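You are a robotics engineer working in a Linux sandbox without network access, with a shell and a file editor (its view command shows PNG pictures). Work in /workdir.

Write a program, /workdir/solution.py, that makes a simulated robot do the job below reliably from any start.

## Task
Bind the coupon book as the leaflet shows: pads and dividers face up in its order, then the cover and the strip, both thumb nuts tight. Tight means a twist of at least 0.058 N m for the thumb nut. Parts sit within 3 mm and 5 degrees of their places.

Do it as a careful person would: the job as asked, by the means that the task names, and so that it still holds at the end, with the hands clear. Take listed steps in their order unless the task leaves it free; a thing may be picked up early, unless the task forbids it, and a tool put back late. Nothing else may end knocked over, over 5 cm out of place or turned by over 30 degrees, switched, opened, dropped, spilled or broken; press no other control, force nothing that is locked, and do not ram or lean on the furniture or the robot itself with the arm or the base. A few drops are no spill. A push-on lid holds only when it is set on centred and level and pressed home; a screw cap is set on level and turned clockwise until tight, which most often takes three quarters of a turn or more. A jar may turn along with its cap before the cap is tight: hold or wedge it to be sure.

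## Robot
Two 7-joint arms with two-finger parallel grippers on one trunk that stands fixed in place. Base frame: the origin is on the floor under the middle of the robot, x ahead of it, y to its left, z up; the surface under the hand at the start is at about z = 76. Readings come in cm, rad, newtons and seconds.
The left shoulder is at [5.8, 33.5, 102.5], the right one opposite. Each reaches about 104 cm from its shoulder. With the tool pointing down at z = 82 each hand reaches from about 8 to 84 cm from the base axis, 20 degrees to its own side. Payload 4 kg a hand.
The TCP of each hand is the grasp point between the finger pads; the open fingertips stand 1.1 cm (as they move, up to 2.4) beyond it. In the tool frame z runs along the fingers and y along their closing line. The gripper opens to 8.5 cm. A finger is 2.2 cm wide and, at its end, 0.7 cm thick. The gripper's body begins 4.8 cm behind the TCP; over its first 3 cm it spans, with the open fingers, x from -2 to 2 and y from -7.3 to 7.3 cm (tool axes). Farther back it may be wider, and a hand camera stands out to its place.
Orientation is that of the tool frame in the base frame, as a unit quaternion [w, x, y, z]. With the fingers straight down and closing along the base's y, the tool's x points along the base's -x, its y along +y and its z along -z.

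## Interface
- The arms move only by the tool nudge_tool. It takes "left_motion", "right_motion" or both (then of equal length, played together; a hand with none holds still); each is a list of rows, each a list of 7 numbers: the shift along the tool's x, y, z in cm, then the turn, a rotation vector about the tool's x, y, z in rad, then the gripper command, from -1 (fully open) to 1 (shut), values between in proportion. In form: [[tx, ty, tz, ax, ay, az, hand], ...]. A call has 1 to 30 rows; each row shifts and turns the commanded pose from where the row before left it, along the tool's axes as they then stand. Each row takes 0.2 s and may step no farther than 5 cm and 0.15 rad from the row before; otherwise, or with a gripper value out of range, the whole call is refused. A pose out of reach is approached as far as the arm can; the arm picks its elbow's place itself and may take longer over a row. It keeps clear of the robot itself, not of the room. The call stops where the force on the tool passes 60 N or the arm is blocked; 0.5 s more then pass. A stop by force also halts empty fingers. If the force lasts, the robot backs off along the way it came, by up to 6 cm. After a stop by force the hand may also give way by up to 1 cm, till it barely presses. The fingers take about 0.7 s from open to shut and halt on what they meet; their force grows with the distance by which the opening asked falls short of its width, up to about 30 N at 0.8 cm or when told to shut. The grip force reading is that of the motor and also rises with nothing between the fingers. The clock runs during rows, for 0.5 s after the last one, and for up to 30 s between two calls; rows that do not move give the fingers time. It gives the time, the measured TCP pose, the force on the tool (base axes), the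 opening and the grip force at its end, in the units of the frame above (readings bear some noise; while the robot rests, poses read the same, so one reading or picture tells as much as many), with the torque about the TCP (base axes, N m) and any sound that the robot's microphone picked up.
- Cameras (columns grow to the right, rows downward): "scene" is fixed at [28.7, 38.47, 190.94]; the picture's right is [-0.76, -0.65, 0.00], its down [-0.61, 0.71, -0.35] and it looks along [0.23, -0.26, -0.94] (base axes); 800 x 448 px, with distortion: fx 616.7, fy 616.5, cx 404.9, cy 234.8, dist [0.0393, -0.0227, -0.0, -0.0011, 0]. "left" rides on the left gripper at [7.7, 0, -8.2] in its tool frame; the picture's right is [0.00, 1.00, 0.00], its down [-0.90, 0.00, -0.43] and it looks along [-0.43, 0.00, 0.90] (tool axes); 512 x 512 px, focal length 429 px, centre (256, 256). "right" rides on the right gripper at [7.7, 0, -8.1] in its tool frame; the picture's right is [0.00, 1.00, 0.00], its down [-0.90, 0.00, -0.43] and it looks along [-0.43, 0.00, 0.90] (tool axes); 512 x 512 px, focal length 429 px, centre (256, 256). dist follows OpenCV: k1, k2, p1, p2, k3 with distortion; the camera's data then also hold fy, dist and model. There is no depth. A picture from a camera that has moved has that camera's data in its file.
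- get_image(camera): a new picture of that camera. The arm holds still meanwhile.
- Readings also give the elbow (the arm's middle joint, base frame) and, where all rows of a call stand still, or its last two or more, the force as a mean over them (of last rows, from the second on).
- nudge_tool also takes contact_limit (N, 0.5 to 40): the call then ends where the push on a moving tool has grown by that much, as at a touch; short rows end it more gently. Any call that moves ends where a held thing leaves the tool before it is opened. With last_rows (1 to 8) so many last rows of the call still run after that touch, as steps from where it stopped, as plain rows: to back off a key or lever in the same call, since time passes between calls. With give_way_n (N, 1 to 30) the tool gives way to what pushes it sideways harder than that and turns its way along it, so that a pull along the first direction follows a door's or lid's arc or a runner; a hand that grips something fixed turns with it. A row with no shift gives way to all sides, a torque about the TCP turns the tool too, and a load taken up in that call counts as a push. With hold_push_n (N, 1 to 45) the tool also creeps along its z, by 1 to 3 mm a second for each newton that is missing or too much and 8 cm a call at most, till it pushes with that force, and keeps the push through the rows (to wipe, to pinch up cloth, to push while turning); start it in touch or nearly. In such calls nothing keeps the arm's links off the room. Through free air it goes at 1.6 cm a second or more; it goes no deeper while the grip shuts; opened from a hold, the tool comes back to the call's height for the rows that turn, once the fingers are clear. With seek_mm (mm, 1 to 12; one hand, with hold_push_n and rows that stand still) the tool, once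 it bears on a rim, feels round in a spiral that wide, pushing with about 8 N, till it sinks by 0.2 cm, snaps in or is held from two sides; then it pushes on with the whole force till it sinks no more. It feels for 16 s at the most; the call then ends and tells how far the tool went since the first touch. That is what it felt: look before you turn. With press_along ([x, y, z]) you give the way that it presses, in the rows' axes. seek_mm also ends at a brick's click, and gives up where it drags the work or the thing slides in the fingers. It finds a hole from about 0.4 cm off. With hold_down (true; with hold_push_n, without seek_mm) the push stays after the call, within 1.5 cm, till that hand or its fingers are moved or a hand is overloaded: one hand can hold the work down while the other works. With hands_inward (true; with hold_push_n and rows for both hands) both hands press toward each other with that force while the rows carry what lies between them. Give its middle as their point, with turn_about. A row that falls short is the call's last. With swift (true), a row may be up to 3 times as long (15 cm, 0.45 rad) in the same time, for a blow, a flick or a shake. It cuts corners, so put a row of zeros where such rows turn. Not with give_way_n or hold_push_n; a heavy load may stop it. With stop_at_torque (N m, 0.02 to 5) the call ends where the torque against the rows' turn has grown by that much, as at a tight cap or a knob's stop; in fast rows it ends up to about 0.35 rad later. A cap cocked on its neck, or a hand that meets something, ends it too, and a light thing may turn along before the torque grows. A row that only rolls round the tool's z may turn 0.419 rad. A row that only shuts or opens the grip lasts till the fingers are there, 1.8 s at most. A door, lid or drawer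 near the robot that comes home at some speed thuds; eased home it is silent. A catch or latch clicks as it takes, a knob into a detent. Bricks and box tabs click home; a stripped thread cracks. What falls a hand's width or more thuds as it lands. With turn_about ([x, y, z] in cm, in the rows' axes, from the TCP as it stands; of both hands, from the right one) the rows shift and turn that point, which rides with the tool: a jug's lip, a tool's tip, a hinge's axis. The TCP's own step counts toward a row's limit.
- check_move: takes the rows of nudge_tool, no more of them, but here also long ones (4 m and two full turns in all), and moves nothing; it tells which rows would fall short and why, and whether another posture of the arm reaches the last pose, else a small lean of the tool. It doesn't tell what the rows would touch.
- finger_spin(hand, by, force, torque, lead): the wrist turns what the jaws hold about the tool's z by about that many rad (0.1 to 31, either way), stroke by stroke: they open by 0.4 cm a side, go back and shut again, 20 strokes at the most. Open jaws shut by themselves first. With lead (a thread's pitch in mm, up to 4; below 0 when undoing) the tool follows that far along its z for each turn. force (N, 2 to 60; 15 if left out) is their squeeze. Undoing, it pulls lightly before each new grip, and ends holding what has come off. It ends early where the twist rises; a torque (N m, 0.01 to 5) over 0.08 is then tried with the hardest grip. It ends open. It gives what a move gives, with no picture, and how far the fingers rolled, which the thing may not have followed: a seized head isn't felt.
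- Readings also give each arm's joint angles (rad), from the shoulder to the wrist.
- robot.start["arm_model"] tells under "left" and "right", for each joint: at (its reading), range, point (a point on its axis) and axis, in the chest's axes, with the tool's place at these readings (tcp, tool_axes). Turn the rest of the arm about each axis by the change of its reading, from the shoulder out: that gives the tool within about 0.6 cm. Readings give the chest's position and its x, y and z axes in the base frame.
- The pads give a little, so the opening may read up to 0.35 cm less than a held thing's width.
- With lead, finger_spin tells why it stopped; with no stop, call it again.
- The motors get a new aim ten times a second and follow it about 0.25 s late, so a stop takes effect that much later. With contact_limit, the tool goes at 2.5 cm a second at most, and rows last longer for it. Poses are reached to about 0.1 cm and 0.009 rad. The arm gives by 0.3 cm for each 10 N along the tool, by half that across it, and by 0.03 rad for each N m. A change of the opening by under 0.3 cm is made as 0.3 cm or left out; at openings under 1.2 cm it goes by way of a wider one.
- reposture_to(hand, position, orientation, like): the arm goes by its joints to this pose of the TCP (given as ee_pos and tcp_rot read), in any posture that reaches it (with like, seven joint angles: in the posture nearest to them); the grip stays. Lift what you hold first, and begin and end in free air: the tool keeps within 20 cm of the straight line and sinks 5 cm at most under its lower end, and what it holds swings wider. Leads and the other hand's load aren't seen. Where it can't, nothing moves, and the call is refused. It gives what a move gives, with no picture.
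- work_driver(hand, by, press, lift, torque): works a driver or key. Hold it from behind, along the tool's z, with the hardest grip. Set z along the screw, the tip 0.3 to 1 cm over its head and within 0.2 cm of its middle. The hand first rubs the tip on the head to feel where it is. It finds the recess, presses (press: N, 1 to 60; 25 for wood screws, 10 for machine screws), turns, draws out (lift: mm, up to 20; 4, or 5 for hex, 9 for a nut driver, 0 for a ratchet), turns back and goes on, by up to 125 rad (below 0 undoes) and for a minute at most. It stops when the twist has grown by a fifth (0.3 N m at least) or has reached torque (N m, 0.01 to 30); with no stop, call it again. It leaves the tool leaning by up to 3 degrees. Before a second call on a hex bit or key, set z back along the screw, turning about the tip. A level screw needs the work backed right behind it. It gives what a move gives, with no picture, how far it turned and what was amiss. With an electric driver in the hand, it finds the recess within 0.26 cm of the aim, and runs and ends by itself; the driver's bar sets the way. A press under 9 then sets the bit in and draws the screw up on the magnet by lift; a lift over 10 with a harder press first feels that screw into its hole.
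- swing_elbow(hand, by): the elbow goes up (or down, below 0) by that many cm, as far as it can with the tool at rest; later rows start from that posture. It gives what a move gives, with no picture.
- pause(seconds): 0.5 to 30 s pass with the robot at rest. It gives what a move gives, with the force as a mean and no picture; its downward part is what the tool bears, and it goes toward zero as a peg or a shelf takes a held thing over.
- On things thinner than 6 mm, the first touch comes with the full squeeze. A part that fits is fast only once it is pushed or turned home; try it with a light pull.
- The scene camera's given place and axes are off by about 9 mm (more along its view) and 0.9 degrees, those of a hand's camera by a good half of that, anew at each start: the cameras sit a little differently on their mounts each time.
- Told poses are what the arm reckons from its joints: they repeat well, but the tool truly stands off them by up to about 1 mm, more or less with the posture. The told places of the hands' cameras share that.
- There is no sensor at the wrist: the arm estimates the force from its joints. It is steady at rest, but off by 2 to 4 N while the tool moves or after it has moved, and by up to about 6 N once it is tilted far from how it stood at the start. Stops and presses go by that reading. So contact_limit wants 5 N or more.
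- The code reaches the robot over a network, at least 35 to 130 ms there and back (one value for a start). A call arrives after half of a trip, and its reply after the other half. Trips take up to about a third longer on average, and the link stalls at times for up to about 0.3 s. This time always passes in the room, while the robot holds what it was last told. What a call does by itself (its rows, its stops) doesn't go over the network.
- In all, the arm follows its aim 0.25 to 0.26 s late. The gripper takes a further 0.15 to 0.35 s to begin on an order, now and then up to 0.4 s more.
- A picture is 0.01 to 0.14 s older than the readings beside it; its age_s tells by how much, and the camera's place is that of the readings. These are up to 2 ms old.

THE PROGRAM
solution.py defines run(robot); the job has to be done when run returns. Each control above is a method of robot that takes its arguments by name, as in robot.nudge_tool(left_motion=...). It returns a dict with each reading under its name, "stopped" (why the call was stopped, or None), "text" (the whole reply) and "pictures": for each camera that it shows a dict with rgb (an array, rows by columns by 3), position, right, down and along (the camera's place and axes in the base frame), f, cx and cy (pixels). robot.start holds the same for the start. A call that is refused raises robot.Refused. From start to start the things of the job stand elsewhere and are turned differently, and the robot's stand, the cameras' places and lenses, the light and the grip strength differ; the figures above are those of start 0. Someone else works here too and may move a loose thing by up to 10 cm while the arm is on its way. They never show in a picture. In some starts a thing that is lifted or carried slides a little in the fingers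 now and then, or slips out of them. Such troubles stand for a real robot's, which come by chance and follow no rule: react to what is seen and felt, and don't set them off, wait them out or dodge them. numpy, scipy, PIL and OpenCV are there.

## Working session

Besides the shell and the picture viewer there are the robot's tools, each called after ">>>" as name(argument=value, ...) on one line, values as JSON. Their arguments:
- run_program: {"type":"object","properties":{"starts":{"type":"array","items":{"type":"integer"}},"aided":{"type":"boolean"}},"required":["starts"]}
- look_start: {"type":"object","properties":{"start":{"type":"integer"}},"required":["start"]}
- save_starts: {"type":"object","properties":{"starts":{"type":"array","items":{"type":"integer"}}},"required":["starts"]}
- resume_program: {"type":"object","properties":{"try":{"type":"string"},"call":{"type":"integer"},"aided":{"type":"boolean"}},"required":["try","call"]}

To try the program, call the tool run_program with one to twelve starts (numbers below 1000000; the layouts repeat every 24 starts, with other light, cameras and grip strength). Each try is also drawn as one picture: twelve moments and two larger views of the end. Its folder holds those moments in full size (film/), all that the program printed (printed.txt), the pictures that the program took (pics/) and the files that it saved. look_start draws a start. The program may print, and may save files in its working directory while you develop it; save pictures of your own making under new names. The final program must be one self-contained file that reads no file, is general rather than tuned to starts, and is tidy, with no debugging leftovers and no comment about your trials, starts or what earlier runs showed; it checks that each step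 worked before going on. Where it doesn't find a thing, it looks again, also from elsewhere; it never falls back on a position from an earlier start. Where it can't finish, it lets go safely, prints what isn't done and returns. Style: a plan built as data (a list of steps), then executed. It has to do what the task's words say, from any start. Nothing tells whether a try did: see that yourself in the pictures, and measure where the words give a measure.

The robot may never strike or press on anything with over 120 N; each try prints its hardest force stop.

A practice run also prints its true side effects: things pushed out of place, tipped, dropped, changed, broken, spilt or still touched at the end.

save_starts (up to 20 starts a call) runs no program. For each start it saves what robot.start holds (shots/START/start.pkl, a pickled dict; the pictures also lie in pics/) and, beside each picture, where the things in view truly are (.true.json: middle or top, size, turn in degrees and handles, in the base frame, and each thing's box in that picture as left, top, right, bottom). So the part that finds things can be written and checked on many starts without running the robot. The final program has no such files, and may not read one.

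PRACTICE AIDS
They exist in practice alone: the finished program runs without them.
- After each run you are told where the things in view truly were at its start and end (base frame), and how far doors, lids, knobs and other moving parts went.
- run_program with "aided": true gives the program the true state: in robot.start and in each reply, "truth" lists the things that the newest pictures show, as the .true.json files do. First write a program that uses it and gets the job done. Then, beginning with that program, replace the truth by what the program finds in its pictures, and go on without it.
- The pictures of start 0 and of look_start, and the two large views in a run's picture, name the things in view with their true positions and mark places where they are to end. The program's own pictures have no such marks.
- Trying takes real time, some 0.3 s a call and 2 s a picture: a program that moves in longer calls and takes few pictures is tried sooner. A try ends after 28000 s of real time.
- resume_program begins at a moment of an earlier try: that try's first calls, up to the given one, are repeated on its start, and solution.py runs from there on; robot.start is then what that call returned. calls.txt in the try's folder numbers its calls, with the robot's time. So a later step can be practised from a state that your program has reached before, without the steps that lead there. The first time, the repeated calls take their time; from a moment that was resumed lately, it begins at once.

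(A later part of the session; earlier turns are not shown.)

```bash
cd /workdir; cat src/g_bind.py; cat src/y_run.py src/z_dev.py
```

```text
# ---------------------------------------------------------------- binding

class Lost(Trouble):
    """The thing has left the fingers."""


class Awkward(Trouble):
    """The thing lies so that no hand can take it."""


class Binder:
    """The steps of the job."""

    TRIAL_OFFSETS = ((0, 0), (0, 0), (0, 0.1), (0, -0.1), (0.1, 0), (-0.1, 0), (0, 0))
    IN_HAND = (1.5, 0.1, 0.5, 0.06, 0.2, 0.02)
    NUT_IN_HAND = (0.5, 0.02, 0.05, 1e-3, 0.03, 1e-4)
    DRAG_PUSH, NUT_PUSH, BOOK_PUSH = 6, 8, 18

    def __init__(self, robot):
        self.rig, self.desk = Rig(robot), Desk()
        self.pilot = Pilot(self.rig, self.desk)
        self.scout = Scout(self.rig, self.desk, self.pilot)
        self.planner = Planner(self.rig, self.desk)
        self.held = None

    def survey(self):
        if self.desk.board is None:
            self.scout.find_board()
        self.scout.survey()

    def calibrate(self):
        for arm in self.rig.arms:
            if not arm.calibrated:
                self.scout.calibrate(arm)

    # Taking and carrying

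    def approach(self, grasps, what):
        """Brings the open hand before the first of the grasps that it can get to."""
        for grasp in islice(grasps, 4):
            if self.pilot.go(grasp.arm, grasp.source @ grasp.hold @ shift(z=-APPROACH), grasp.opening):
                return grasp
        raise Awkward(f"neither hand can get at the {what}")

    def seize(self, grasp, points, what):
        """Goes in, shuts the fingers and makes sure that they hold the thing."""
        arm, goal = grasp.arm, grasp.source @ grasp.hold
        arm.resume_here()
        if not (arm.line(goal @ shift(z=-2.5)) and arm.line(goal, 0.4, contact_limit=8)):
            if gap(arm.tool, goal)[0] > 0.25:
                raise Trouble(f"the fingers met something over the {what}")
        arm.grip(grasp.width - SQUEEZE)
        if not arm.holds(grasp.width):
            arm.grip(grasp.opening)
            raise Trouble(f"the fingers missed the {what}")
        hold = invert(grasp.source) @ arm.tool
        grasp.hold = shift(0, grasp.hold[1, 3] - hold[1, 3]) @ hold
        arm.load, self.held = apply(invert(grasp.hold), points), grasp

    def confirm(self, grasp, what):
        if not grasp.arm.holds(grasp.width) or "held thing left" in str(self.rig.reading["stopped"]):
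            raise Lost(f"the {what} has left the fingers")

    def lift(self, grasp, height, what):
        grasp.arm.rise(height)
        self.confirm(grasp, what)

    def carry(self, grasp, place, what):
        try:
            arrived = self.pilot.go(grasp.arm, place @ grasp.hold)
        finally:
            self.confirm(grasp, what)
        if not arrived:
            raise Trouble(f"the {what} can't be brought to the book")

    def slide(self, grasp, place, what, stride=1.0, **options):
        """Takes the held thing straight to a place; tells whether nothing stopped it."""
        arrived = grasp.arm.line(place @ grasp.hold, stride, **options)
        self.confirm(grasp, what)
        return arrived

    def let_go(self, grasp):
        grasp.arm.grip(grasp.opening)
        grasp.arm.load, self.held = np.zeros((0, 3)), None

    def back_off(self, arm, distance=APPROACH):
        arm.resume_here()
        arm.follow([arm.within_reach(tool) for tool in between(arm.aim, arm.aim @ shift(z=-distance), None, 2.0, 6)])

    def find_in_hand(self, grasp, shape, leeway, view, what):
        """Finds how the thing sits in the fingers now; returns its pose."""
        expected = view.tool @ invert(grasp.hold)
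        pivot = grasp.hold[0, 3] + fingertip(grasp.width) * grasp.hold[0, 2]

        def merit(found):
            return found.support - 0.1 * (gap(found.pose, expected)[0] > 0.3)

        best = fit(shape, expected, [view], leeway, NARROW[1:])
        for slip, pitch in sorted(product((0, 0.5, -0.5, 1.1, -1.1), (0, 8, -8, 18, -18)), key=lambda pair: np.abs(pair) @ (10, 1)):
            if merit(best) > 0.87:
                break
            start = expected @ shift(pivot) @ turn("y", pitch) @ shift(slip - pivot)
            best = max(best, fit(shape, start, [view], leeway, NARROW), key=merit)
        if not best.good(0.55, 0.3):
            raise Trouble(f"the {what} can't be made out in the fingers")
        grasp.hold = invert(best.pose) @ view.tool
        grasp.arm.load = apply(invert(view.tool) @ best.pose @ invert(expected) @ view.tool, grasp.arm.load)
        return best.pose

    def check_book(self, view):
        if not self.scout.follow_book([view]):
            self.desk.astray.add(BACK)
            raise Trouble("the book is not where it was")

    def put_back(self):
        """Sets down what a hand holds where it was taken from."""
        grasp = self.held
        try:
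            if grasp.arm.holds(grasp.width):
                self.lift(grasp, max(BOARD_TOP + HOVER - (grasp.arm.tool @ invert(grasp.hold))[2, 3], 0), "load")
                self.carry(grasp, shift(z=3) @ grasp.source, "load")
                self.slide(grasp, shift(z=0.05) @ grasp.source, "load", 0.4, contact_limit=8)
        finally:
            self.let_go(grasp)

    def clear_hands(self):
        """Lets go safely and lifts both hands off the work."""
        try:
            if self.held:
                self.put_back()
        except Trouble as trouble:
            print(trouble)
        for arm in sorted(self.rig.arms, key=lambda arm: arm.tool[2, 2]):
            if arm.tool[2, 3] < BOARD_TOP + 11:
                if 0.5 < arm.read("width") and arm.read("grip_force") > 6:
                    arm.grip(min(arm.read("width") + NUT_PLAY, FULL_OPENING))
                arm.rise(2.0)
                self.back_off(arm, 6)

    def withdraw(self):
        self.clear_hands()
        for arm in self.rig.arms:
            try:
                self.pilot.rest(arm)
            except Trouble as trouble:
                print(trouble)

    # Pads, dividers, cover and strip

    def find(self, *parts):
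        for part in parts:
            if part in self.desk.astray or part not in self.desk.places:
                self.scout.search(part)

    def lay(self, part):
        desk = self.desk
        self.find(BACK, part)
        if desk.is_threaded(part) and not desk.is_seated(part):
            self.shove(part, self.planner.pushes(part))
        if not desk.is_seated(part):
            try:
                grasp = self.pick(part)
            except Awkward:
                self.shove(part, self.planner.drags(part))
                grasp = self.pick(part)
            try:
                self.thread(part, grasp)
            except Lost:
                desk.places[part] = grasp.arm.tool @ invert(grasp.hold)
                raise
            finally:
                desk.places.setdefault(part, grasp.source)
            self.inspect(part, grasp.arm)
        desk.stacked.append(part)
        del desk.places[part]

    def pick(self, part):
        desk = self.desk
        desk.astray.add(part)
        for _ in range(3):
            grasp, last = self.approach(self.planner.card_grasps(part), part.name), desk.places[part]
            views = [self.pilot.look(grasp.arm)]
            found = self.scout.spot(part, last, views, 2.5, SETTLED)
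            if found is None or discord(part, found.pose, views) > 0.35:
                raise Trouble(f"the {part.name} is not where it was")
            placed = desk.places[part] = holes_to_the_back(part, found.pose, views)
            if gap(placed, last)[0] < 0.4 and gap(placed, last)[1] < 3:
                grasp.source = placed @ invert(last) @ grasp.source
                self.seize(grasp, part_points(part), part.name)
                del desk.places[part]
                return grasp
        raise Trouble(f"the {part.name} won't stay put")

    def shove(self, part, ways):
        """Slides a part by a fingertip, in the first of the ways that a hand can, and finds it again."""
        self.desk.astray.add(part)
        for arm, tool, way in islice(ways, 3):
            if self.pilot.go(arm, shift(z=APPROACH) @ tool, 0):
                arm.line(shift(z=2) @ tool)
                arm.line(tool, 0.4, contact_limit=6)
                arm.press([arm.aim] * 4, self.DRAG_PUSH)
                arm.press(between(arm.aim, shift(*way) @ arm.aim, None, 0.3, 6), self.DRAG_PUSH)
                self.desk.places[part] = shift(*way) @ self.desk.places[part]
                arm.rise(APPROACH)
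                return self.find(part)
        raise Trouble(f"the {part.name} can neither be taken nor slid")

    def sight(self, part, grasp):
        """A view past the held part, which is masked in it; also returns where the part is."""
        view = self.pilot.look(grasp.arm)
        placed = self.find_in_hand(grasp, part_shape(part), self.IN_HAND, view, part.name)
        view.hide(apply(placed, part_points(part)), 4)
        return view, placed

    def thread(self, part, grasp):
        """Brings the held part's holes over the posts, lowers it along them and lets go."""
        desk, arm, what = self.desk, grasp.arm, part.name
        on_posts = distances(apply(grasp.source, part_points(part)), desk.book_boxes()).min() < 0.5
        self.lift(grasp, BOARD_TOP + HOVER - grasp.source[2, 3] if on_posts else 2.0, what)
        for aside in self.TRIAL_OFFSETS:
            self.carry(grasp, hover_place(desk.book, grasp.hold, HOVER), what)
            self.check_book(self.sight(part, grasp)[0])
            above = desk.book @ shift(*aside, POST_HEIGHT) @ shift(0, BACK.hole_y - part.hole_y)
            release = desk.seat(part) @ shift(*aside, overhang(grasp.hold, part.width) + 0.1)
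            entered = shift(z=max(-0.8, release[2, 3] - above[2, 3])) @ above
            arm.resume_here()
            self.slide(grasp, shift(z=1.4) @ above, what, 1.5)
            self.slide(grasp, shift(z=0.3) @ above, what, 0.4)
            if self.slide(grasp, entered, what, 0.1, contact_limit=6):
                error = invert(entered) @ self.sight(part, grasp)[1]
                if slope(error) < 2.5 and abs(error[2, 3]) < 0.25:
                    self.slide(grasp, release, what, 0.4, contact_limit=8)
                    self.let_go(grasp)
                    desk.places[part] = desk.seat(part)
                    return
            self.lift(grasp, HOVER - POST_HEIGHT + 0.8, what)
        raise Trouble(f"the {what} won't go on the posts")

    def inspect(self, part, arm):
        """Makes sure that the part lies flat on top of the stack."""
        desk = self.desk
        self.back_off(arm)
        view, seat = self.pilot.look(arm), desk.seat(part)
        found = fit(lambda eye: outline(part, eye), seat, [view], (0.3, 0.3, 0.3, 0.03, 0.03, 0.03), NARROW)
        below = ([BACK] + desk.stacked)[-1]
        desk.places[part] = found.pose
        if not (found.good(0.6) and desk.is_seated(part) and (part is STRIP or discord(part, seat, [view]) < discord(below, seat, [view]))):
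            raise Trouble(f"the {part.name} doesn't show on top of the stack")
        desk.astray.discard(part)
        desk.stacked.append(part)
        self.scout.follow_book([view])
        desk.stacked.pop()

    # Thumb nuts

    def set_nut(self, side):
        desk = self.desk
        self.find(BACK)
        if desk.lost_nut is not None and gap(desk.lost_nut, desk.post(side, NUT_ENTRY))[0] < 2.5:
            post = desk.post(side, NUT_ENTRY)[:3, 3]
            arm = self.scout.watcher(post)
            if self.nut_sits(side, self.pilot.look_at(arm, post, 20, bearing(post - arm.shoulder))):
                return
        if desk.lost_nut is not None:
            self.scout.search_nut()
        for _ in range(6):
            grasp = self.pick_nut(side)
            try:
                if grasp.berth is None:
                    self.cap(side, grasp)
                    break
                self.put_nut_down(grasp)
            finally:
                desk.lost_nut = grasp.arm.tool @ invert(grasp.hold)
        else:
            raise Trouble("the thumb nut can't be stood up")
        self.back_off(grasp.arm, 5)
        if not self.nut_sits(side, self.pilot.look(grasp.arm)):
            raise Trouble("the thumb nut doesn't show on its post")

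    def nut_sits(self, side, view):
        self.check_book(view)
        if self.scout.nut_on_post(side, view) is not None:
            self.desk.nuts_on[side], self.desk.lost_nut = NUT_ENTRY, None
        return side in self.desk.nuts_on

    def pick_nut(self, side):
        desk, searched = self.desk, False
        for _ in range(4):
            if not desk.nuts:
                self.scout.search_nut()
            last = min(desk.nuts, key=lambda nut: gap(nut, desk.post(side, 0))[0] + 2 * tilt_of(nut))
            grasps = self.planner.nut_grasps(last, side) if tilt_of(last) == ON_FOOT else self.planner.nut_moves(last)
            try:
                grasp = self.approach(grasps, "thumb nut")
            finally:
                desk.forget_nut(last)
            placed = self.scout.nut_again(last, self.pilot.look(grasp.arm))
            if placed is None and not searched:
                self.scout.search_nut()
                searched = True
            elif placed is not None and (gap(placed, last)[0] > 0.4 or gap(placed, last)[1] > 15):
                desk.nuts.append(placed)
            else:
                grasp.source = grasp.source if placed is None else placed @ invert(last) @ grasp.source
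                self.seize(grasp, NUT_POINTS, "thumb nut")
                return grasp
        raise Trouble("the thumb nut won't stay put")

    def put_nut_down(self, grasp):
        what = "thumb nut"
        self.lift(grasp, 2.5, what)
        self.carry(grasp, shift(z=2.5) @ grasp.berth, what)
        self.slide(grasp, shift(z=0.6) @ grasp.berth, what)
        self.slide(grasp, grasp.berth, what, 0.2, contact_limit=8)
        self.let_go(grasp)
        self.back_off(grasp.arm, 5)
        ground = footing(grasp.berth)
        self.desk.nuts.append(shift(z=BOARD_TOP - ground[2, 3]) @ grasp.berth)

    def sight_nut(self, grasp):
        """A view past the held nut, which is masked in it."""
        view = self.pilot.look(grasp.arm)
        view.hide(apply(self.find_in_hand(grasp, nut_shape, self.NUT_IN_HAND, view, "thumb nut"), NUT_POINTS), 2)
        return view

    def cap(self, side, grasp):
        """Sets the held nut over the tip of its post and lets go."""
        desk, arm, what = self.desk, grasp.arm, "thumb nut"
        self.lift(grasp, max(BOARD_TOP + HOVER - grasp.source[2, 3], 1), what)
        for aside in self.TRIAL_OFFSETS:
            self.carry(grasp, desk.post(side, HOVER) @ shift(0, -2.5) @ turn("z", grasp.spin), what)
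            self.check_book(self.sight_nut(grasp))
            tip = desk.post(side, POST_HEIGHT) @ shift(*aside) @ turn("z", grasp.spin)
            arm.resume_here()
            self.slide(grasp, shift(z=1.2) @ tip, what, 1.5)
            self.slide(grasp, shift(z=0.3) @ tip, what, 0.4)
            if not self.slide(grasp, shift(z=NUT_ENTRY - POST_HEIGHT - 0.25) @ tip, what, 0.1, contact_limit=6):
                arm.press([arm.aim] * 4, self.NUT_PUSH)
            if (arm.tool @ invert(grasp.hold))[2, 3] < BOARD_TOP + (NUT_ENTRY + POST_HEIGHT) / 2 or self.has_caught(grasp):
                return self.let_go(grasp)
        raise Trouble("the thumb nut won't go on its post")

    def has_caught(self, grasp):
        """Lifts the held nut a little; if the book comes with it, the thread has caught and both go down again."""
        arm, down = grasp.arm, grasp.arm.tool
        self.lift(grasp, HOVER - POST_HEIGHT, "thumb nut")
        view = self.pilot.look(arm)
        view.hide(apply(view.tool, arm.load), 4)
        if self.scout.follow_book([view]):
            return False
        arm.line(down, 0.3, contact_limit=8)
        return True

    def tighten(self, side):
        """Turns a nut home stroke by stroke while the other hand holds the book down."""
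        desk = self.desk
        self.find(BACK)
        arm, press, (first, last) = self.bring_hands(side)
        idle = np.mean(self.twists(arm, (first - last) / 2, 36))
        self.hold_book(self.rig.other(arm), desk.book @ press)
        self.check_book(self.pilot.look(arm))
        wrench = self.planner.wrench_pose(arm, side, last)
        arm.line(shift(z=2.5) @ wrench)
        arm.line(wrench, 0.5, contact_limit=8)
        if gap(arm.tool, wrench)[0] > 0.3:
            raise Trouble("the fingers can't get round the thumb nut")
        while desk.nuts_on[side] > stack_height(desk.stacked):
            self.stroke(arm, side, first - last, first - last)
        for _ in range(5):
            self.stroke(arm, side, first - last, 0)
            if np.mean(self.twists(arm, first - last, 12)) - idle > TIGHT_TWIST:
                self.clear_hands()
                self.pilot.rest(arm)
                return
        raise Trouble("the thumb nut doesn't get tight")

    def bring_hands(self, side):
        """Brings one hand over a nut and the other over the cover's far end.

        Returns the first, the pose in the book's frame at which the second is to press, and the stroke's ends.
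        """
        for arm, press in islice(self.planner.pressing_poses(side), 5):
            ends, on_book = self.planner.stroke_ends(arm, side), invert(self.desk.book) @ press
            above = arm.within_reach(shift(z=6) @ self.planner.wrench_pose(arm, side, np.mean(ends)))
            try:
                there = self.pilot.go(self.rig.other(arm), shift(z=4) @ press, 0) and self.pilot.go(arm, above, NUT_OPENING, alone=False)
            except Trouble as trouble:
                print(trouble)
                continue
            if there and all(arm.can_follow(arm.rolled(np.mean(ends) - end, 24)) for end in ends):
                self.check_book(self.pilot.look(arm))
                return arm, on_book, ends
        raise Trouble("the hands can't get at the book together")

    def hold_book(self, arm, tool):
        arm.line(shift(z=1) @ tool)
        arm.line(tool, 0.5, contact_limit=8)
        arm.press([arm.aim] * 10, self.BOOK_PUSH, hold_down=True)
        if not -0.9 < arm.tool[2, 3] - tool[2, 3] < 0.1:
            raise Trouble("the fingers don't bear on the cover")

    def stroke(self, arm, side, back, forth):
        """Opens the fingers, turns them back round the nut, shuts them and turns the nut, by so many degrees."""
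        width = 2 * NUT_RADIUS
        idling = [arm.aim] + arm.rolled(-back, 23.9)
        working = [idling[-1]] + arm.rolled(forth, 23.9, idling[-1])
        arm.follow(idling + working, [NUT_OPENING] * len(idling) + [width - SQUEEZE] * len(working))
        if self.rig.reading["stopped"] or not arm.holds(width):
            raise Trouble("the fingers lost the thumb nut")
        self.desk.nuts_on[side] -= NUT_PITCH * forth / 360

    def twists(self, arm, degrees, count):
        """Readings of the torque against a clockwise turn in so many steps; each is rough, so their mean counts."""
        readings = []
        for _ in range(count):
            arm.follow(arm.rolled(degrees / count, 23.9))
            readings.append(arm.read("moment")[2])
        return readings


# ---------------------------------------------------------------- the plan

@dataclass(frozen=True)
class Step:
    what: str
    action: str
    arguments: tuple = ()
    attempts: int = 10


PLAN = [
    Step("finding the parts", "survey", attempts=3),
    Step("calibrating the other camera", "calibrate", attempts=3),
    *[Step(f"laying the {part.name} on the posts", "lay", (part,)) for part in LAYERS],
    *[Step(f"setting on the {name} thumb nut", "set_nut", (side,)) for side, name in SIDES.items()],
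    *[Step(f"tightening the {name} thumb nut", "tighten", (side,), 4) for side, name in SIDES.items()],
]


def perform(binder, step):
    """Does a step, anew after each trouble; tells whether it was done."""
    for _ in range(step.attempts):
        try:
            getattr(binder, step.action)(*step.arguments)
            return True
        except Trouble as trouble:
            print(f"While {step.what}: {trouble}.")
            binder.clear_hands()
    return False


def run(robot):
    binder, left = Binder(robot), list(PLAN)
    try:
        while left and perform(binder, left[0]):
            left.pop(0)
    finally:
        binder.withdraw()
        print("Not done: " + "; ".join(step.what for step in left) + "." if left else "The coupon book is bound.")

# ================================================================ DEV
import pickle, time, traceback
np.set_printoptions(precision=2, suppress=True, linewidth=220)
_out = open("dev.txt", "w")
import builtins
say = builtins.print
def print(*a, **k):
    k.pop("file", None); builtins.print(*a, file=_out, flush=True, **k)
    if str(a[0]).startswith(("While", "Not done", "The coupon")): say(*a)
DEV = dict(log=[], tag="", truth=[], calls=0)
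def dev_look(self):
    reply = self.rig.robot.get_image(camera=self.name)
    DEV["calls"] += 1
    picture = reply["pictures"][self.name]
    DEV["truth"] = reply.get("truth", [])
    who = [f.name for f in traceback.extract_stack()[:-1] if f.name not in ("look", "look_at", "<listcomp>", "<genexpr>", "dev", "<lambda>", "wrapped")][-1]
    reading = {k: v for k, v in self.rig.reading.items() if k not in ("pictures", "text", "arm_model")}
    light = {k: (cv2.imencode(".png", v)[1] if k == "rgb" else v) for k, v in picture.items()}
    B = DEV.get("binder")
    state = B and pickle.dumps(dict(board=B.desk.board, places={p.name: v for p, v in B.desk.places.items()}, rails=B.desk.rails, nuts=B.desk.nuts, stacked=len(B.desk.stacked), nuts_on=B.desk.nuts_on, astray=[p.name for p in B.desk.astray], hold=B.held and B.held.hold, errors=[a.mount_error for a in B.rig.arms], call=DEV["calls"]))
    DEV["log"].append(dict(tag=DEV["tag"] + ":" + who, hand=self.name, picture=light, reading=reading, truth=DEV["truth"], error=self.mount_error.copy(), state=state))
    print(f"   [pic {len(DEV['log']) - 1} {who} t{self.rig.reading['time_s']}]")
    return View(picture, self)
T0 = time.time()
def dev_call(self, control, **arguments):
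    if time.time() - T0 > DEV.get("limit", 6600): raise RuntimeError("out of real time")
    DEV["calls"] += 1
    try:
        self.reading = getattr(self.robot, control)(**arguments); ok = True
    except self.robot.Refused as e:
        print("   REFUSED", control, str(e)[:200]); self.reading = self.robot.pause(seconds=0.5); ok = False
    r = self.reading
    hand = "left" if "left_motion" in arguments or arguments.get("hand") == "left" else "right"
    sound = [l for l in r["text"].split("\n") if "sound" in l.lower()]
    if r["stopped"] or sound or control != "nudge_tool" or DEV.get("verbose"):
        print("   call", control, hand, len(arguments.get(hand + "_motion", [])), np.array(r[hand + "_ee_pos"]), "F", r[hand + "_wrist_force"], "w", r[hand + "_width"], r[hand + "_grip_force"], "q", np.round(r[hand + "_joint angles"], 1), "t", r["time_s"], str(r["stopped"])[:90], sound)
    return ok
Arm.look, Rig.call = dev_look, dev_call
def spy(owner, name, after):
    inner = getattr(owner, name)
    def wrapped(*a, **k):
        result = inner(*a, **k); after(result, *a, **k); return result
    setattr(owner, name, wrapped)
def _can(ok, self, poses):
    if not ok and DEV.get("last_cannot") != tuple(poses[-1][:3, 3].round(1)):
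        DEV["last_cannot"] = tuple(poses[-1][:3, 3].round(1)); print("   cannot follow", self.name, self.aim[:3, 3], "->", poses[-1][:3, 3], "wind %.0f %.0f" % (self.winding(self.aim), self.winding(poses[-1])), "spare %.1f" % self.reach_to_spare(poses[-1]), np.round(self.read("joint angles"), 1))
spy(Arm, "can_follow", _can)
def _follow(ok, self, poses, *a, **k):
    if not ok and not self.rig.reading["stopped"]: print("   fell short", self.name, gap(self.tool, poses[-1]), np.round(self.read("joint angles"), 1))
spy(Arm, "follow", _follow)
def tdiff(name, P):
    for t in DEV["truth"]:
        if all(w in t["name"] for w in name.split()) and np.linalg.norm(P[:2, 3] - t["centre"][:2]) < 9:
            tab = 1.2 * ("divider" in name); T = shift(*t["centre"][:2], t["foot_top_z"][0]) @ turn("z", t["yaw"]) @ shift(-tab / 2); L = invert(T) @ P
            return f" vs truth {L[:3, 3]} yaw {heading(L):.1f} tilt {slope(P):.1f}/{t['tilt']}"
    return ""
_fit = fit
def fit(*a, **k):
    DEV["fit"] = f = _fit(*a, **k); return f
def sup(): return "support %.2f sight %.2f" % (DEV["fit"].support, DEV["fit"].in_sight)
def _book(ok, self, views, *a):
    d = invert(DEV.get("book", self.desk.book)) @ self.desk.book; DEV["book"] = self.desk.book; DEV["fit"] = judge(self.desk.shape(BACK), self.desk.book, views, HOLE_PLAY)
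    print("   book", ok, sup(), "moved", d[:2, 3], "%.2f" % heading(d), tdiff("back cover", self.desk.book))
spy(Scout, "follow_book", _book)
_fih = Binder.find_in_hand
def fih(self, grasp, shape, leeway, view, what, *a):
    before = grasp.hold
    try: P = _fih(self, grasp, shape, leeway, view, what, *a); DEV["fit"] = judge(shape, P, [view])
    finally: print("   in hand", sup())
    d = before @ invert(grasp.hold); print("      change", d[:3, 3], np.degrees(rotation_vector(d)), tdiff(what, P)); return P
Binder.find_in_hand = fih
def _appr(g, self, *a): 
    ax = g.hold[:3, 2]; print(f"   grasp {g.arm.name} x{g.hold[0,3]+ax[0]*2:.1f} s{split_lean(g.hold)[1]:.0f} t{np.degrees(np.arcsin(ax[0])):.0f} r{np.degrees(np.arcsin(ax[1])):.0f} o{overhang(g.hold, g.width):.2f}")
spy(Binder, "approach", _appr)
def _spot(f, self, part, placed, views, radius, leeway):
    if leeway is SETTLED: print("   spot", f and ("%.2f sight %.2f" % (f.support, f.in_sight), (invert(placed) @ f.pose)[:3, 3], "discord %.2f" % discord(part, f.pose, views), tdiff(part.name, f.pose)))
spy(Scout, "spot", _spot)
def _seat(ok, self, part):
    e = invert(self.seat(part)) @ self.places[part]
    if abs(e[:2, 3]).max() < 4: print("   seated", ok, e[:3, 3], np.degrees(rotation_vector(e)), sup(), tdiff(part.name, self.places[part]))
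spy(Desk, "is_seated", _seat)
def _rec(ok, self, part, *a): print("   recognise", part.name, ok, ok and (self.desk.places[part][:3, 3], tdiff(part.name, self.desk.places[part])))
spy(Scout, "recognise", _rec)
def nuts_truth(): return [(t["centre"], t["yaw"], t["tilt"]) for t in DEV["truth"] if "nut" in t["name"] or "back" in t["name"]]
spy(Scout, "nut_on_post", lambda h, self, side, view: print("   nut on post", h, sup(), nuts_truth()))
spy(Binder, "twists", lambda r, self, arm, *a: print("   twists mean %.3f sd %.3f" % (np.mean(r), np.std(r)), arm.read("grip_force"), arm.read("ee_pos"), self.rig.other(arm).read("wrist_force"), "real %.0f" % (time.time() - T0)))
def _wind(r, self, arm, side, *a):
    print("   stroke %.0f" % arm.winding(arm.tool), arm.read("ee_pos"), np.round(arm.read("joint angles"), 1), "nut %.2f" % self.desk.nuts_on[side], arm.read("grip_force"), "M", arm.read("moment")[2], self.rig.other(arm).read("wrist_force")[2], self.rig.other(arm).read("ee_pos"), "t", self.rig.reading["time_s"], "real %.0f" % (time.time() - T0))
spy(Binder, "stroke", _wind)
spy(Arm, "press", lambda r, self, *a, **k: print("   pressed", self.name, self.read("ee_pos"), self.read("wrist_force")))
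spy(Arm, "grip", lambda r, self, o: self.read("grip_force") > 5 and print("   grip %.2f" % o, self.read("width"), self.read("grip_force"), self.read("wrist_force")))
spy(Binder, "let_go", lambda r, self, g: g.width < 2 and print("   let go at", (g.arm.tool @ invert(g.hold))[:3, 3]))
_perform = perform
def perform(binder, step):
    DEV["binder"], DEV["tag"] = binder, step.what; t0 = time.time()
    print("==", step.what, "t", binder.rig.reading["time_s"])
    ok = _perform(binder, step); print("   real %.0f s" % (time.time() - t0))
    if step.action == "tighten" and ok:
        arm = binder.rig.arms[0] if not binder.rig.arms[0].is_resting() else binder.rig.arms[1]; arm.look(); print("   after", nuts_truth())
    return ok
def dev_save(robot, **more):
    pickle.dump(dict(start=DEV.get("start") or dict(robot.start), log=DEV["log"], **more), open("log.pkl", "wb"))
_run = run
def run(robot):
    try: _run(robot)
    except Exception: print(traceback.format_exc()); say("CRASH", traceback.format_exc()[-300:])
    dev_save(robot)
```

```bash
cd /workdir; cat src/f_plan.py; cat src/b_rig.py
```

```text
# ---------------------------------------------------------------- choosing grasps
# A hold is the tool's pose in the frame of the thing that it holds.

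APPROACH = 8.0
CARD_PLAY, NUT_PLAY, SQUEEZE = 1.0, 1.5, 0.9
HOVER, NUT_GRIP_HEIGHT = POST_HEIGHT + 1.6, 0.3
NUT_OPENING, STROKE = 2 * NUT_RADIUS + NUT_PLAY, 167
GRAZE, DEAREST = 0.25, 16


@dataclass
class Grasp:
    arm: Arm
    hold: np.ndarray
    width: float
    play: float
    source: np.ndarray
    spin: float = 0.0
    berth: np.ndarray = None

    @property
    def opening(self):
        return self.width + self.play


def fingertips(width, outer=True):
    """The corners of both fingertips round a thing of this width, in the tool frame."""
    return grid((-1.1, 1.1), np.array([-1, 1]) * (width / 2 + 0.7 * outer), (fingertip(width),))


def overhang(hold, width):
    """How far the fingertips reach below the underside of what they hold."""
    return max(-apply(hold, np.vstack([fingertips(width), fingertips(width, False)]))[:, 2].min(), 0)


def aimed(orientation, width, placed, tips_at, through, floor=BOARD_TOP + 0.1):
    """The hold with the higher fingertip at tips_at, or as low as the floor allows, whose axis meets a point.

    Also returns the height of that fingertip in the thing's frame.
    """
    higher = apply(orientation, fingertips(width, False))[:, 2].reshape(2, 2).min(0).max()
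    for _ in range(2):
        z = tips_at - higher
        axis = orientation[:3, 2]
        hold = shift(*(np.array(through) + axis * (z - through[2]) / axis[2])) @ orientation
        lowest = apply(placed @ hold, np.vstack([fingertips(width), fingertips(width, False)]))[:, 2].min()
        tips_at += max(floor - lowest, 0) / placed[2, 2]
    return hold, z + higher


def card_options():
    """Ways to take a flat part across its width, with what speaks against each.

    The fingertips reach under the part, stay beside it, or graze what it lies on with their corners.
    """
    for side, offset, tilt, roll, skew, (depth, extra) in product(
            (180, 0), (0, 0.7, -0.7, 2.5, -2.5, 4.5, -4.5), (0, 12, -12, 24, -24, 35, -35, 45, -45),
            (0, 3, -3, 5, -5, 7, -7, 10, -10), (0, 10, -10), (("under", 0), ("beside", 2), ("grazing", 3))):
        toward_camera = offset * np.cos(np.radians(side)) > 1
        cost = (0.05 * abs(tilt) + 0.4 * abs(roll) + 0.3 * abs(offset) + 0.4 * abs(skew) + 1.5 * toward_camera
                + 0.3 * (side == 0) + extra)
        if cost < 11 and (depth != "grazing" or abs(tilt) > 20 and not skew):
            yield cost, (side, offset, tilt, roll, skew, depth)


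def nut_options():
    for yaw, tilt, offset in product(range(0, 360, 10), (0, 15, -15, 30, -30), (0, 0.5, -0.5)):
        yield 0.08 * abs(tilt) + 4 * abs(offset), (yaw, tilt, offset)


def slanted(nut, orientation):
    """A slanted tool whose fingertips just cover the middle of a nut's knurl, a corner of them nearly at the ground."""
    edge = apply(nut, (0, 0, NUT_SHOULDER / 2)) + 0.1 * orientation[:3, 2]
    rise = orientation[2, 0]
    aside = (footing(nut)[2, 3] + 0.1 + 1.1 * abs(rise) - edge[2]) / rise
    return pose(orientation[:3, :3], edge) @ shift(aside, 0, -fingertip(2 * NUT_RADIUS))


def hover_place(book, hold, height):
    """Where a thing waits in front of the posts so that the camera sees both it and them."""
    return book @ shift(-2.5 * np.sign(hold[0, 0]), -4.0, height)


def cheapest_first(options, rate):
    """Yields plans by cost; each option has a cost of its own, and rate lists its plans with what they add."""
    plans = []
    for cost, option in sorted(options, key=lambda pair: pair[0]):
        while plans and plans[0][0] <= cost:
            yield plans.pop(0)[1]
        plans = sorted(plans + [(cost + extra, plan) for extra, plan in rate(*option)], key=lambda pair: pair[0])
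    yield from (plan for _, plan in plans)


class Planner:
    """Chooses how the hands take, put and hold things."""

    def __init__(self, rig, desk):
        self.rig, self.desk = rig, desk

    def strain(self, arm, tools):
        """What speaks against the arm at these poses; infinite if it can't get there."""
        spare = min(arm.reach_to_spare(tool) for tool in tools)
        if not arm.calibrated or spare < 0.3 or not all(arm.reaches(tool, bend=12) for tool in tools):
            return np.inf
        return (0.3 * max(2.5 - spare, 0) + 0.02 * max(max(abs(arm.winding(tool)) for tool in tools) - 90, 0)
                + 0.05 * max(25 - min(arm.wrist_bend(tool) for tool in tools), 0) + 0.7 * arm.is_resting())

    def crowding(self, tool, width, play, boxes):
        """What speaks against the hand's coming in to this pose; infinite if it would touch something."""
        way_in = [tool @ shift(z=-back) for back in (0, 0.5, 1, 2, 3.5, 5.5, APPROACH)]
        spots = [apply(tool, hand_points(width))] + [apply(step, hand_points(width + play)) for step in way_in]
        room = distances(np.vstack(spots), boxes).min()
        posts = apply(invert(tool), [self.desk.post(side, POST_HEIGHT)[:3, 3] for side in SIDES])
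        under_palm = (posts[:, 2] < -4.2) & (np.abs(posts[:, 0]) < 2.7) & (np.abs(posts[:, 1]) < 7.5)
        if room < 0.04 or under_palm.any() or np.vstack(spots)[:, 2].min() < BOARD_TOP + 0.04:
            return np.inf
        return 5 * max(0.6 - room, 0)

    def card_grasps(self, part):
        desk, placed = self.desk, self.desk.places[part]
        boxes = desk.obstacles(but=part)

        def rate(side, offset, tilt, roll, skew, depth):
            orientation = turn("x", roll) @ turn("z", side) @ FLIP @ turn("y", tilt)
            tips_at = {"under": -0.3 - abs(tilt) / 150 + abs(roll) / 40, "beside": 0.06, "grazing": 0.1 - GRAZE}[depth]
            give = GRAZE * (depth == "grazing")
            hold, tips_at = aimed(orientation, part.width, placed, tips_at, (offset, 0, part.thick / 2), BOARD_TOP + 0.1 - give)
            source = placed @ shift(offset) @ turn("z", skew) @ shift(-offset)
            pick = source @ hold
            put = desk.seat(part) @ shift(z=overhang(hold, part.width) + 0.1) @ hold
            tools = [pick, pick @ shift(z=-APPROACH), put, desk.book @ shift(0, BACK.hole_y - part.hole_y, HOVER) @ hold,
                     hover_place(desk.book, hold, HOVER) @ hold]
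            bite = part.thick - tips_at
            strains = {arm: self.strain(arm, tools) if bite > 0.2 else np.inf for arm in self.rig.arms}
            if min(strains.values()) == np.inf:
                return []
            cost = 40 * max(min(part.thick + 0.15, 0.45) - bite, 0)
            cost += self.crowding(shift(z=give) @ pick, part.width, CARD_PLAY, boxes)
            cost += self.crowding(put, part.width, CARD_PLAY, boxes) if cost < np.inf else 0
            return [(cost + strain, Grasp(arm, hold, part.width, CARD_PLAY, source))
                    for arm, strain in strains.items() if cost + strain < DEAREST]

        return cheapest_first(card_options(), rate)

    def drags(self, part):
        """Ways to slide a part by a fingertip to where it lies flat and free: the arm, its pose on the part, the shift."""
        desk, placed = self.desk, self.desk.places[part]
        boxes, points = desk.obstacles(but=part), apply(placed, part_points(part))
        flat = shift(z=BOARD_TOP + 0.1 - placed[2, 3]) @ level(placed)
        berth = apply(flat, part_points(replace(part, length=part.length + 0.6, width=part.width + 4)))
        leaning = min(distances(points, boxes).min(), 0) - 0.1
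        downhill = -np.sign(placed[2, 1])
        posts = np.array([desk.post(side, height)[:3, 3] for side in SIDES for height in np.arange(0, POST_HEIGHT, 0.05)])

        def rate(distance, direction):
            way = apply(turn("z", direction), (distance, 0, 0))
            on_board = np.abs(apply(invert(desk.board), berth + way)[:, :2]) < (BOARD_LENGTH / 2, BOARD_WIDTH / 2 + 1)
            if not on_board.all() or distances(berth + way, boxes).min() < 0.1:
                return []
            if any(distances(points + share * way, boxes).min() < leaning for share in np.linspace(0, 1, 12)):
                return []
            plans = []
            for arm, yaw in product(self.rig.arms, (0, 90, 180, 270)):
                orientation = turn("x", -12 * downhill) @ turn("z", yaw) @ FLIP
                corners = apply(orientation, fingertips(0))
                heel = corners[np.argsort(corners[:, 2])[:2]].mean(0)
                tool = placed @ shift(*np.array([0, 1.5 * downhill, part.thick + 0.1]) - heel) @ orientation
                tools = [shift(*share * way) @ tool for share in (0, 0.3, 0.6, 1)] + [shift(z=APPROACH) @ tool]
                if clearance(tools, hand_points(0), boxes).min() > 0.05:
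                    plans.append((self.strain(arm, tools), (arm, tool, way)))
            return sorted((plan for plan in plans if plan[0] < np.inf), key=lambda pair: pair[0])[:1]

        hooked = distances(posts, [part_box(part, placed)]).min() < 0
        options = [] if hooked else product(np.arange(1.5, 24, 1.5), range(0, 360, 15))
        return cheapest_first([(option[0], option) for option in options], rate)

    def pushes(self, part):
        """Ways, of the same form, to push a part that hangs on both posts down along them."""
        desk = self.desk
        spot = apply(desk.places[part], (0, part.hole_y, part.thick))
        way = (BOARD_TOP + stack_height(desk.stacked) + part.thick - spot[2]) * UP

        def rate(arm, yaw):
            tool = shift(*spot + (fingertip(0) + 0.1) * UP) @ turn("z", heading(desk.book) + yaw) @ FLIP
            tools = [shift(z=APPROACH) @ tool, shift(*way) @ tool]
            strain = self.strain(arm, tools) if clearance(tools, hand_points(0), desk.backdrop()).min() > 0.05 else np.inf
            return [(strain, (arm, tool, way))] if strain < np.inf else []

        return cheapest_first([(0, option) for option in product(self.rig.arms, range(0, 360, 45))], rate)

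    def nut_grasps(self, nut, side):
        desk, width = self.desk, 2 * NUT_RADIUS
        boxes = desk.obstacles(but=nut)

        def rate(yaw, tilt, offset):
            source = nut @ turn("z", yaw)
            hold, _ = aimed(FLIP @ turn("y", tilt), width, source, NUT_GRIP_HEIGHT - abs(tilt) / 200, (offset, 0, 0.6))
            pick, plans = source @ hold, []
            for arm in self.rig.arms:
                cost = self.strain(arm, [pick, pick @ shift(z=-APPROACH)])
                cost += self.crowding(pick, width, NUT_PLAY, boxes) if cost < np.inf else 0
                for spin in range(0, 360, 30) if cost < np.inf else ():
                    put = desk.post(side, NUT_ENTRY) @ turn("z", spin) @ hold
                    tools = [put, shift(z=3) @ put, desk.post(side, HOVER) @ shift(0, -2.5) @ turn("z", spin) @ hold]
                    inward = 0.5 * (1 + side * np.cos(np.radians(spin)))
                    swing = abs(arm.winding(put) - arm.winding(pick)) / 100
                    total = cost + self.strain(arm, tools) + inward + swing
                    if total < np.inf and clearance(tools, hand_points(NUT_OPENING), desk.backdrop()).min() > 1.5:
                        plans.append((total, Grasp(arm, hold, width, NUT_PLAY, source, spin)))
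            return sorted(plans, key=lambda pair: pair[0])[:1]

        return cheapest_first(nut_options(), rate)

    def nut_moves(self, nut):
        """Grasps that put a fallen nut down on the bare board, if they can nearer to standing."""
        desk, now, boxes = self.desk, tilt_of(nut), self.desk.obstacles(but=nut)
        grounds = [desk.board @ shift(x, y) @ turn("z", yaw) for x, y, yaw in product((0, -7, 7), (-4, -7), range(0, 360, 30))]
        grounds = [ground for ground in grounds if distances(ground[None, :3, 3], boxes)[0] > 4]

        def effort(arm, tools):
            strain = self.strain(arm, tools)
            return strain if strain < np.inf and all(arm.bends_down(tool) for tool in tools) else np.inf

        def rate(then, yaw, tilt, other):
            ground, width = footing(nut) @ turn("z", yaw), NUT_HEIGHT if now == ON_SIDE and yaw % 180 else 2 * NUT_RADIUS
            if now - then == 90:
                source = ground @ resting(now)
                pick = slanted(source, ground @ turn("y", tilt) @ turn("z", other) @ FLIP)
            else:
                source = footing(nut) @ resting(now)
                pick = ground @ aimed(FLIP @ turn("y", tilt), width, ground, NUT_GRIP_HEIGHT, (other, 0, 0.7))[0]
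            hold, crowding, plans = invert(source) @ pick, self.crowding(pick, width, NUT_PLAY, boxes), []
            drop = max(0.1 - apply(resting(then) @ hold, fingertips(width))[:, 2].min(), 0)
            for arm, ground in product(self.rig.arms, grounds) if crowding < np.inf else ():
                berth = ground @ shift(z=drop) @ resting(then)
                tools = [tool @ shift(z=-back) for tool in (pick, berth @ hold) for back in (0, APPROACH)]
                again = [ground @ turn("y", 60) @ turn("z", 180) @ FLIP @ shift(z=-back) for back in (2, APPROACH + 2)]
                swing = abs(arm.winding(berth @ hold) - arm.winding(pick)) / 100
                cost = crowding + swing + 5 * drop + effort(arm, tools)
                if cost < np.inf and then != ON_FOOT:
                    cost += min(effort(arm, again), 5 if then < now else np.inf)
                if cost < np.inf:
                    plans.append((cost, Grasp(arm, hold, width, NUT_PLAY, source, berth=berth)))
            plans.sort(key=lambda pair: pair[0])
            return islice((plan for plan in plans if self.crowding(plan[1].berth @ hold, width, NUT_PLAY, boxes) < 1), 1)

        turned, then, yaw_step = {ON_SIDE: ((0,), ON_SIDE, 90), ON_BEVEL: ((), ON_SIDE, 180), ON_TOP: (range(0, 360, 15), ON_TOP, 10)}[now]
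        options = [(0.05 * (60 - tilt), (now - 90, yaw, tilt, camera)) for yaw, tilt, camera in product(turned, (60, 45, 30), (180, 0))]
        options += [(8 * (then == now) + cost, (then, *option)) for cost, option in nut_options() if option[0] % yaw_step == 0]
        return cheapest_first(options, rate)

    def wrench_pose(self, arm, side, winding):
        """The upright tool round the nut on a post, its fingertips just over the strip."""
        height = stack_height(self.desk.stacked) + 0.25 + fingertip(2 * NUT_RADIUS)
        position = self.desk.post(side, height)[:3, 3]
        return shift(*position) @ turn("z", bearing(position - arm.shoulder) + winding) @ FLIP

    def stroke_ends(self, arm, side):
        """The windings from and to which the hand can turn a nut without nearing what stands behind the board."""
        windings = np.arange(126, -127, -6)
        tools = [self.wrench_pose(arm, side, winding) for winding in windings]
        free = clearance(tools, hand_points(NUT_OPENING), self.desk.backdrop()) > 1
        longest = max((windings[run[free[run]]] for run in np.split(np.arange(len(free)), np.flatnonzero(~free))), key=len)
        if len(longest) < 10:
            raise Trouble("the hand has no room to turn")
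        half = min(STROKE, np.ptp(longest)) / 2
        middle = np.clip(0, longest[-1] + half, longest[0] - half)
        return middle + half, middle - half

    def pressing_poses(self, side):
        """For a nut: the arm that turns it, and poses in which the other one holds the book down, the roomiest first."""
        desk, top = self.desk, stack_height(self.desk.stacked[:-1])
        boxes, points = desk.obstacles(), hand_points(0)
        swept = {arm: [solid for winding in np.linspace(*self.stroke_ends(arm, side), 13)
                       for solid in hand_boxes(self.wrench_pose(arm, side, winding), NUT_OPENING)]
                 for arm in self.rig.arms if arm.calibrated and arm.reaches(self.wrench_pose(arm, side, 0), 0.1, 12)}

        def rate(turner, spot, azimuth, tilt, camera):
            holder, wrench = self.rig.other(turner), self.wrench_pose(turner, side, 0)
            orientation = turn("z", azimuth) @ turn("y", tilt) @ turn("z", camera) @ FLIP
            heel = apply(orientation, (0, 0, fingertip(0)) + np.array([0, 0.7, 0]) * -np.sign(orientation[2, 1]))
            tool = desk.book @ shift(*np.array([*spot, top + 0.4]) - heel) @ orientation
            if not (holder.reaches(tool, 1) and holder.reaches(shift(z=5) @ tool, 1) and clearance([tool], points, boxes)[0] > 0.05):
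                return []
            hands_apart = distances(apply(tool, points), swept[turner]).min()
            arms_apart = np.linalg.norm(holder.skeleton(tool)[:, None] - turner.skeleton(wrench), axis=2).min() - 13
            cost = (10 / max(hands_apart, 0.1) + 30 / max(arms_apart, 0.1) + 0.5 * max(2 - turner.reach_to_spare(wrench), 0)
                    + 0.05 * max(50 - holder.wrist_bend(tool), 0) + 0.02 * max(abs(holder.winding(tool)) - 90, 0))
            return [(cost + 0.1 * max(tilt - 63, 0), (turner, tool))] if hands_apart > 0.4 else []

        spots = [(-5 * side, -1.6), (-2 * side, -2.0), (0, -2.1), (1.2 * side, -2.1), (5.5 * side, -2.2)]
        options = product(swept, spots, range(0, 360, 15), (45, 55, 63, 70), (90, -90))
        return cheapest_first([(0, option) for option in options], rate)


# ---------------------------------------------------------------- the arms

def split_lean(tool):
    """A tool's orientation as a lean away from straight down (a rotation vector) and a yaw in degrees."""
    axis = np.cross(-UP, tool[:3, 2])
    lean = axis / max(np.linalg.norm(axis), 1e-9) * np.arccos(np.clip(-tool[2, 2], -1, 1))
    return lean, heading(twist(np.r_[0, 0, 0, -lean]) @ tool)


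def between(start, goal, yaw_change, stride, swing):
    """Poses from start to goal, at most stride cm and swing degrees apart."""
    (lean0, yaw0), (lean1, yaw1) = split_lean(start), split_lean(goal)
    if yaw_change is None:
        yaw_change = wrap(yaw1 - yaw0)
    angle = abs(yaw_change) + np.degrees(np.linalg.norm(lean1 - lean0))
    travel = goal[:3, 3] - start[:3, 3]
    count = int(max(1, np.ceil(np.linalg.norm(travel) / stride), np.ceil(angle / swing)))
    return [twist(np.r_[start[:3, 3] + t * travel, lean0 + t * (lean1 - lean0)])
            @ turn("z", yaw0 + t * yaw_change) @ FLIP for t in np.arange(1, count + 1) / count]


def postures(corners, step):
    """Joint angles along a way through these corners, at most step apart."""
    return [angles for a, b in zip(corners, corners[1:]) for angles in np.linspace(a, b, 2 + int(np.abs(b - a).max() / step))[1:]]


class Arm:
    """One arm: its readings, the pose it was last told, and its moves."""

    def __init__(self, rig, name):
        self.rig, self.name = rig, name
        start = rig.robot.start
        chest = pose(np.transpose(start["chest axes"]), start["chest position"])
        model = start["arm_model"][name]
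        self.joints = list(zip(model["at"], apply(chest, model["point"]), unit(np.array(model["axis"])) @ chest[:3, :3].T))
        self.model_tool = chest @ pose(Rotation.from_matrix(np.transpose(model["tool_axes"])).as_matrix(), model["tcp"])
        self.shoulder, self.sense = self.joints[1][1], np.sign(self.joints[0][2][2])
        self.aim, self.settled = self.tool, 1
        self.opening = self.read("width")
        self.mount = invert(self.tool) @ camera_pose(start["pictures"][name])
        self.mount_error = np.eye(4)
        self.calibrated = False
        self.load = np.zeros((0, 3))

    def read(self, what):
        return self.rig.reading[f"{self.name}_{what}"]

    @property
    def tool(self):
        return pose(Rotation.from_quat(np.roll(self.read("tcp_rot"), -1)).as_matrix(), self.read("ee_pos"))

    def tool_at(self, angles):
        moved_by = np.eye(4)
        for angle, (at, point, axis) in zip(angles, self.joints):
            moved_by = moved_by @ twist(np.r_[point, (angle - at) * axis]) @ shift(*-point)
        return moved_by @ self.model_tool

    def is_twisted(self):
        """Whether the wrist is bent backward or the upper arm is wound up."""
        angles = self.read("joint angles")
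        return angles[5] < 0 or abs(angles[0] + angles[2]) > 3.3

    def wrist_offset(self, tool):
        return tool[:3, 3] - WRIST_LENGTH * tool[:3, 2] - self.shoulder

    def reach_to_spare(self, tool):
        distance = np.linalg.norm(self.wrist_offset(tool))
        return min(distance - ARM_SPAN[0], ARM_SPAN[1] - distance)

    def winding(self, tool):
        """Degrees between the camera's side of the hand and the way from the shoulder to the wrist."""
        return wrap(split_lean(tool)[1] - bearing(self.wrist_offset(tool)))

    def forearm(self, tool):
        """The forearm's direction, with the elbow up."""
        offset = self.wrist_offset(tool)
        span = np.linalg.norm(offset)
        droop = np.arccos(np.clip((span ** 2 + FOREARM ** 2 - UPPER_ARM ** 2) / (2 * span * FOREARM), -1, 1))
        return twist(np.r_[0, 0, 0, droop * unit(np.cross(UP, offset))])[:3, :3] @ unit(offset)

    def wrist_bend(self, tool):
        return np.degrees(np.arccos(np.clip(self.forearm(tool) @ tool[:3, 2], -1, 1)))

    def bends_down(self, tool):
        """Whether the wrist bends downward or sideways from the forearm, well away from straight."""
        forearm = self.forearm(tool)
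        downward = unit(forearm[2] * forearm - UP)
        return tool[:3, 2] @ downward > -0.15 and self.wrist_bend(tool) > 30

    def skeleton(self, tool):
        """Points along the arm from its foot to the gripper's flange."""
        wrist = self.shoulder + self.wrist_offset(tool)
        joints = [self.shoulder - 25 * UP, self.shoulder, wrist - FOREARM * self.forearm(tool), wrist, apply(tool, (0, 0, -15))]
        return np.vstack([np.linspace(a, b, 9) for a, b in zip(joints, joints[1:])])

    def reaches(self, tool, spare=0.0, bend=35):
        return self.reach_to_spare(tool) >= spare and abs(self.winding(tool)) < 135 and bend < self.wrist_bend(tool) < 110

    def within_reach(self, tool):
        """The pose, drawn toward the shoulder or pushed from it as far as the arm's span asks."""
        offset = self.wrist_offset(tool)
        span = np.clip(np.linalg.norm(offset), *ARM_SPAN)
        outward = np.sqrt(max(span ** 2 - offset[2] ** 2, 100))
        return shift(*unit(offset[:2]) * outward - offset[:2]) @ tool

    def yaw_change(self, goal):
        """The turn to the goal that keeps the wrist's last joint off its stops."""
        now = self.winding(self.aim)
        now += 360 * round((self.sense * np.degrees(self.read("joint angles")[6]) - now) / 360)
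        change = wrap(split_lean(goal)[1] - split_lean(self.aim)[1])
        return change + 360 * round((self.winding(goal) - now - change) / 360)

    def rows(self, poses, openings):
        """The rows that lead through the poses, rounded as the robot takes them, and where they end."""
        at, rows = self.aim, []
        for goal, opening in zip(poses, np.broadcast_to(openings, len(poses))):
            step = invert(at) @ goal
            six = np.r_[np.round(step[:3, 3], 2), np.round(rotation_vector(step), 3)]
            rows.append([*six.tolist(), float(np.clip(1 - 2 * opening / FULL_OPENING, -1, 1))])
            at = at @ twist(six)
        return rows, at

    def can_follow(self, poses):
        sparse = poses[::-1][::-(-len(poses) // 30)][::-1]
        try:
            reply = self.rig.robot.check_move(**{self.name + "_motion": self.rows(sparse, self.opening)[0]})
        except self.rig.robot.Refused:
            return False
        return not any("short" in key for key in reply)

    def follow(self, poses, opening=None, **options):
        """Moves through the poses, with one opening or one for each; tells whether the hand got to the last."""
        openings = np.broadcast_to(self.opening if opening is None else opening, len(poses))
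        self.opening = float(openings[-1])
        for first in range(0, len(poses), 30):
            rows, self.aim = self.rows(poses[first:first + 30], openings[first:first + 30])
            self.rig.call("nudge_tool", **{self.name + "_motion": rows}, **options)
            distance, angle = gap(self.aim, self.tool)
            if self.rig.reading["stopped"] or distance > 0.6 or angle > 3:
                self.resume_here()
                return False
        self.settled += 1
        self.aim = self.aim @ twist(self.lag() / min(self.settled, 8))
        return True

    def lag(self):
        error = invert(self.aim) @ self.tool
        return np.r_[error[:3, 3], rotation_vector(error)]

    def resume_here(self):
        self.aim, self.settled = self.tool, 1

    def line(self, goal, stride=2.0, opening=None, **options):
        return self.follow(between(self.aim, goal, None, stride, 6), opening, **options)

    def rise(self, height):
        """Goes straight up, however hard the hand was pressing."""
        top = self.tool[2, 3] + height
        for _ in range(3):
            self.resume_here()
            way = between(self.aim, shift(z=top - self.aim[2, 3]) @ self.aim, None, 1.0, 6)
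            self.follow([self.within_reach(tool) for tool in way])
            if self.rig.reading["stopped"] or self.tool[2, 3] > top - 0.7:
                return

    def rolled(self, degrees, stride, start=None):
        """Poses that turn the tool about its own axis, clockwise for a thing that it points at."""
        count = int(np.ceil(abs(degrees) / stride))
        return [(self.aim if start is None else start) @ turn("z", degrees * k / count) for k in range(1, count + 1)]

    def press(self, poses, force, **options):
        """Moves through the poses while pushing straight down."""
        self.follow(poses, hold_push_n=force, press_along=(-self.aim[2, :3]).round(3).tolist(), **options)
        self.resume_here()

    def grip(self, opening):
        self.opening = opening
        rows = self.rows([self.aim], opening)[0]
        self.rig.call("nudge_tool", **{self.name + "_motion": rows})

    def holds(self, width):
        return abs(self.read("width") - width + 0.1) < 0.35 and self.read("grip_force") > 6

    def plain_angles(self, tool):
        swivel, roll = self.sense * np.radians([bearing(self.wrist_offset(tool)), self.winding(tool)])
        return np.array([swivel, 0.5, 0, 1.4, 0, 1.2, roll])

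    def reposture(self, goal, like):
        orientation = np.roll(Rotation.from_matrix(goal[:3, :3]).as_quat(), 1)
        done = self.rig.call("reposture_to", hand=self.name, position=goal[:3, 3].tolist(),
                             orientation=orientation.tolist(), like=like.tolist())
        self.resume_here()
        distance, angle = gap(self.tool, goal)
        return done and distance < 1 and angle < 4

    def resting_pose(self):
        outward = np.sign(self.shoulder[1])
        return shift(*self.shoulder + (20, 20 * outward, 7)) @ turn("z", 45 + 45 * outward) @ FLIP

    def is_resting(self):
        return np.linalg.norm(self.read("ee_pos") - self.resting_pose()[:3, 3]) < 3

    def look(self):
        picture = self.rig.robot.get_image(camera=self.name)["pictures"][self.name]
        return View(picture, self)


class Rig:
    def __init__(self, robot):
        self.robot, self.reading = robot, robot.start
        self.arms = [Arm(self, name) for name in HANDS]

    def other(self, arm):
        return self.arms[arm is self.arms[0]]

    def call(self, control, **arguments):
        """Makes a call that moves; after a refusal the readings are taken afresh."""
        try:
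            self.reading = getattr(self.robot, control)(**arguments)
            return True
        except self.robot.Refused:
            self.reading = self.robot.pause(seconds=0.5)
            return False
```

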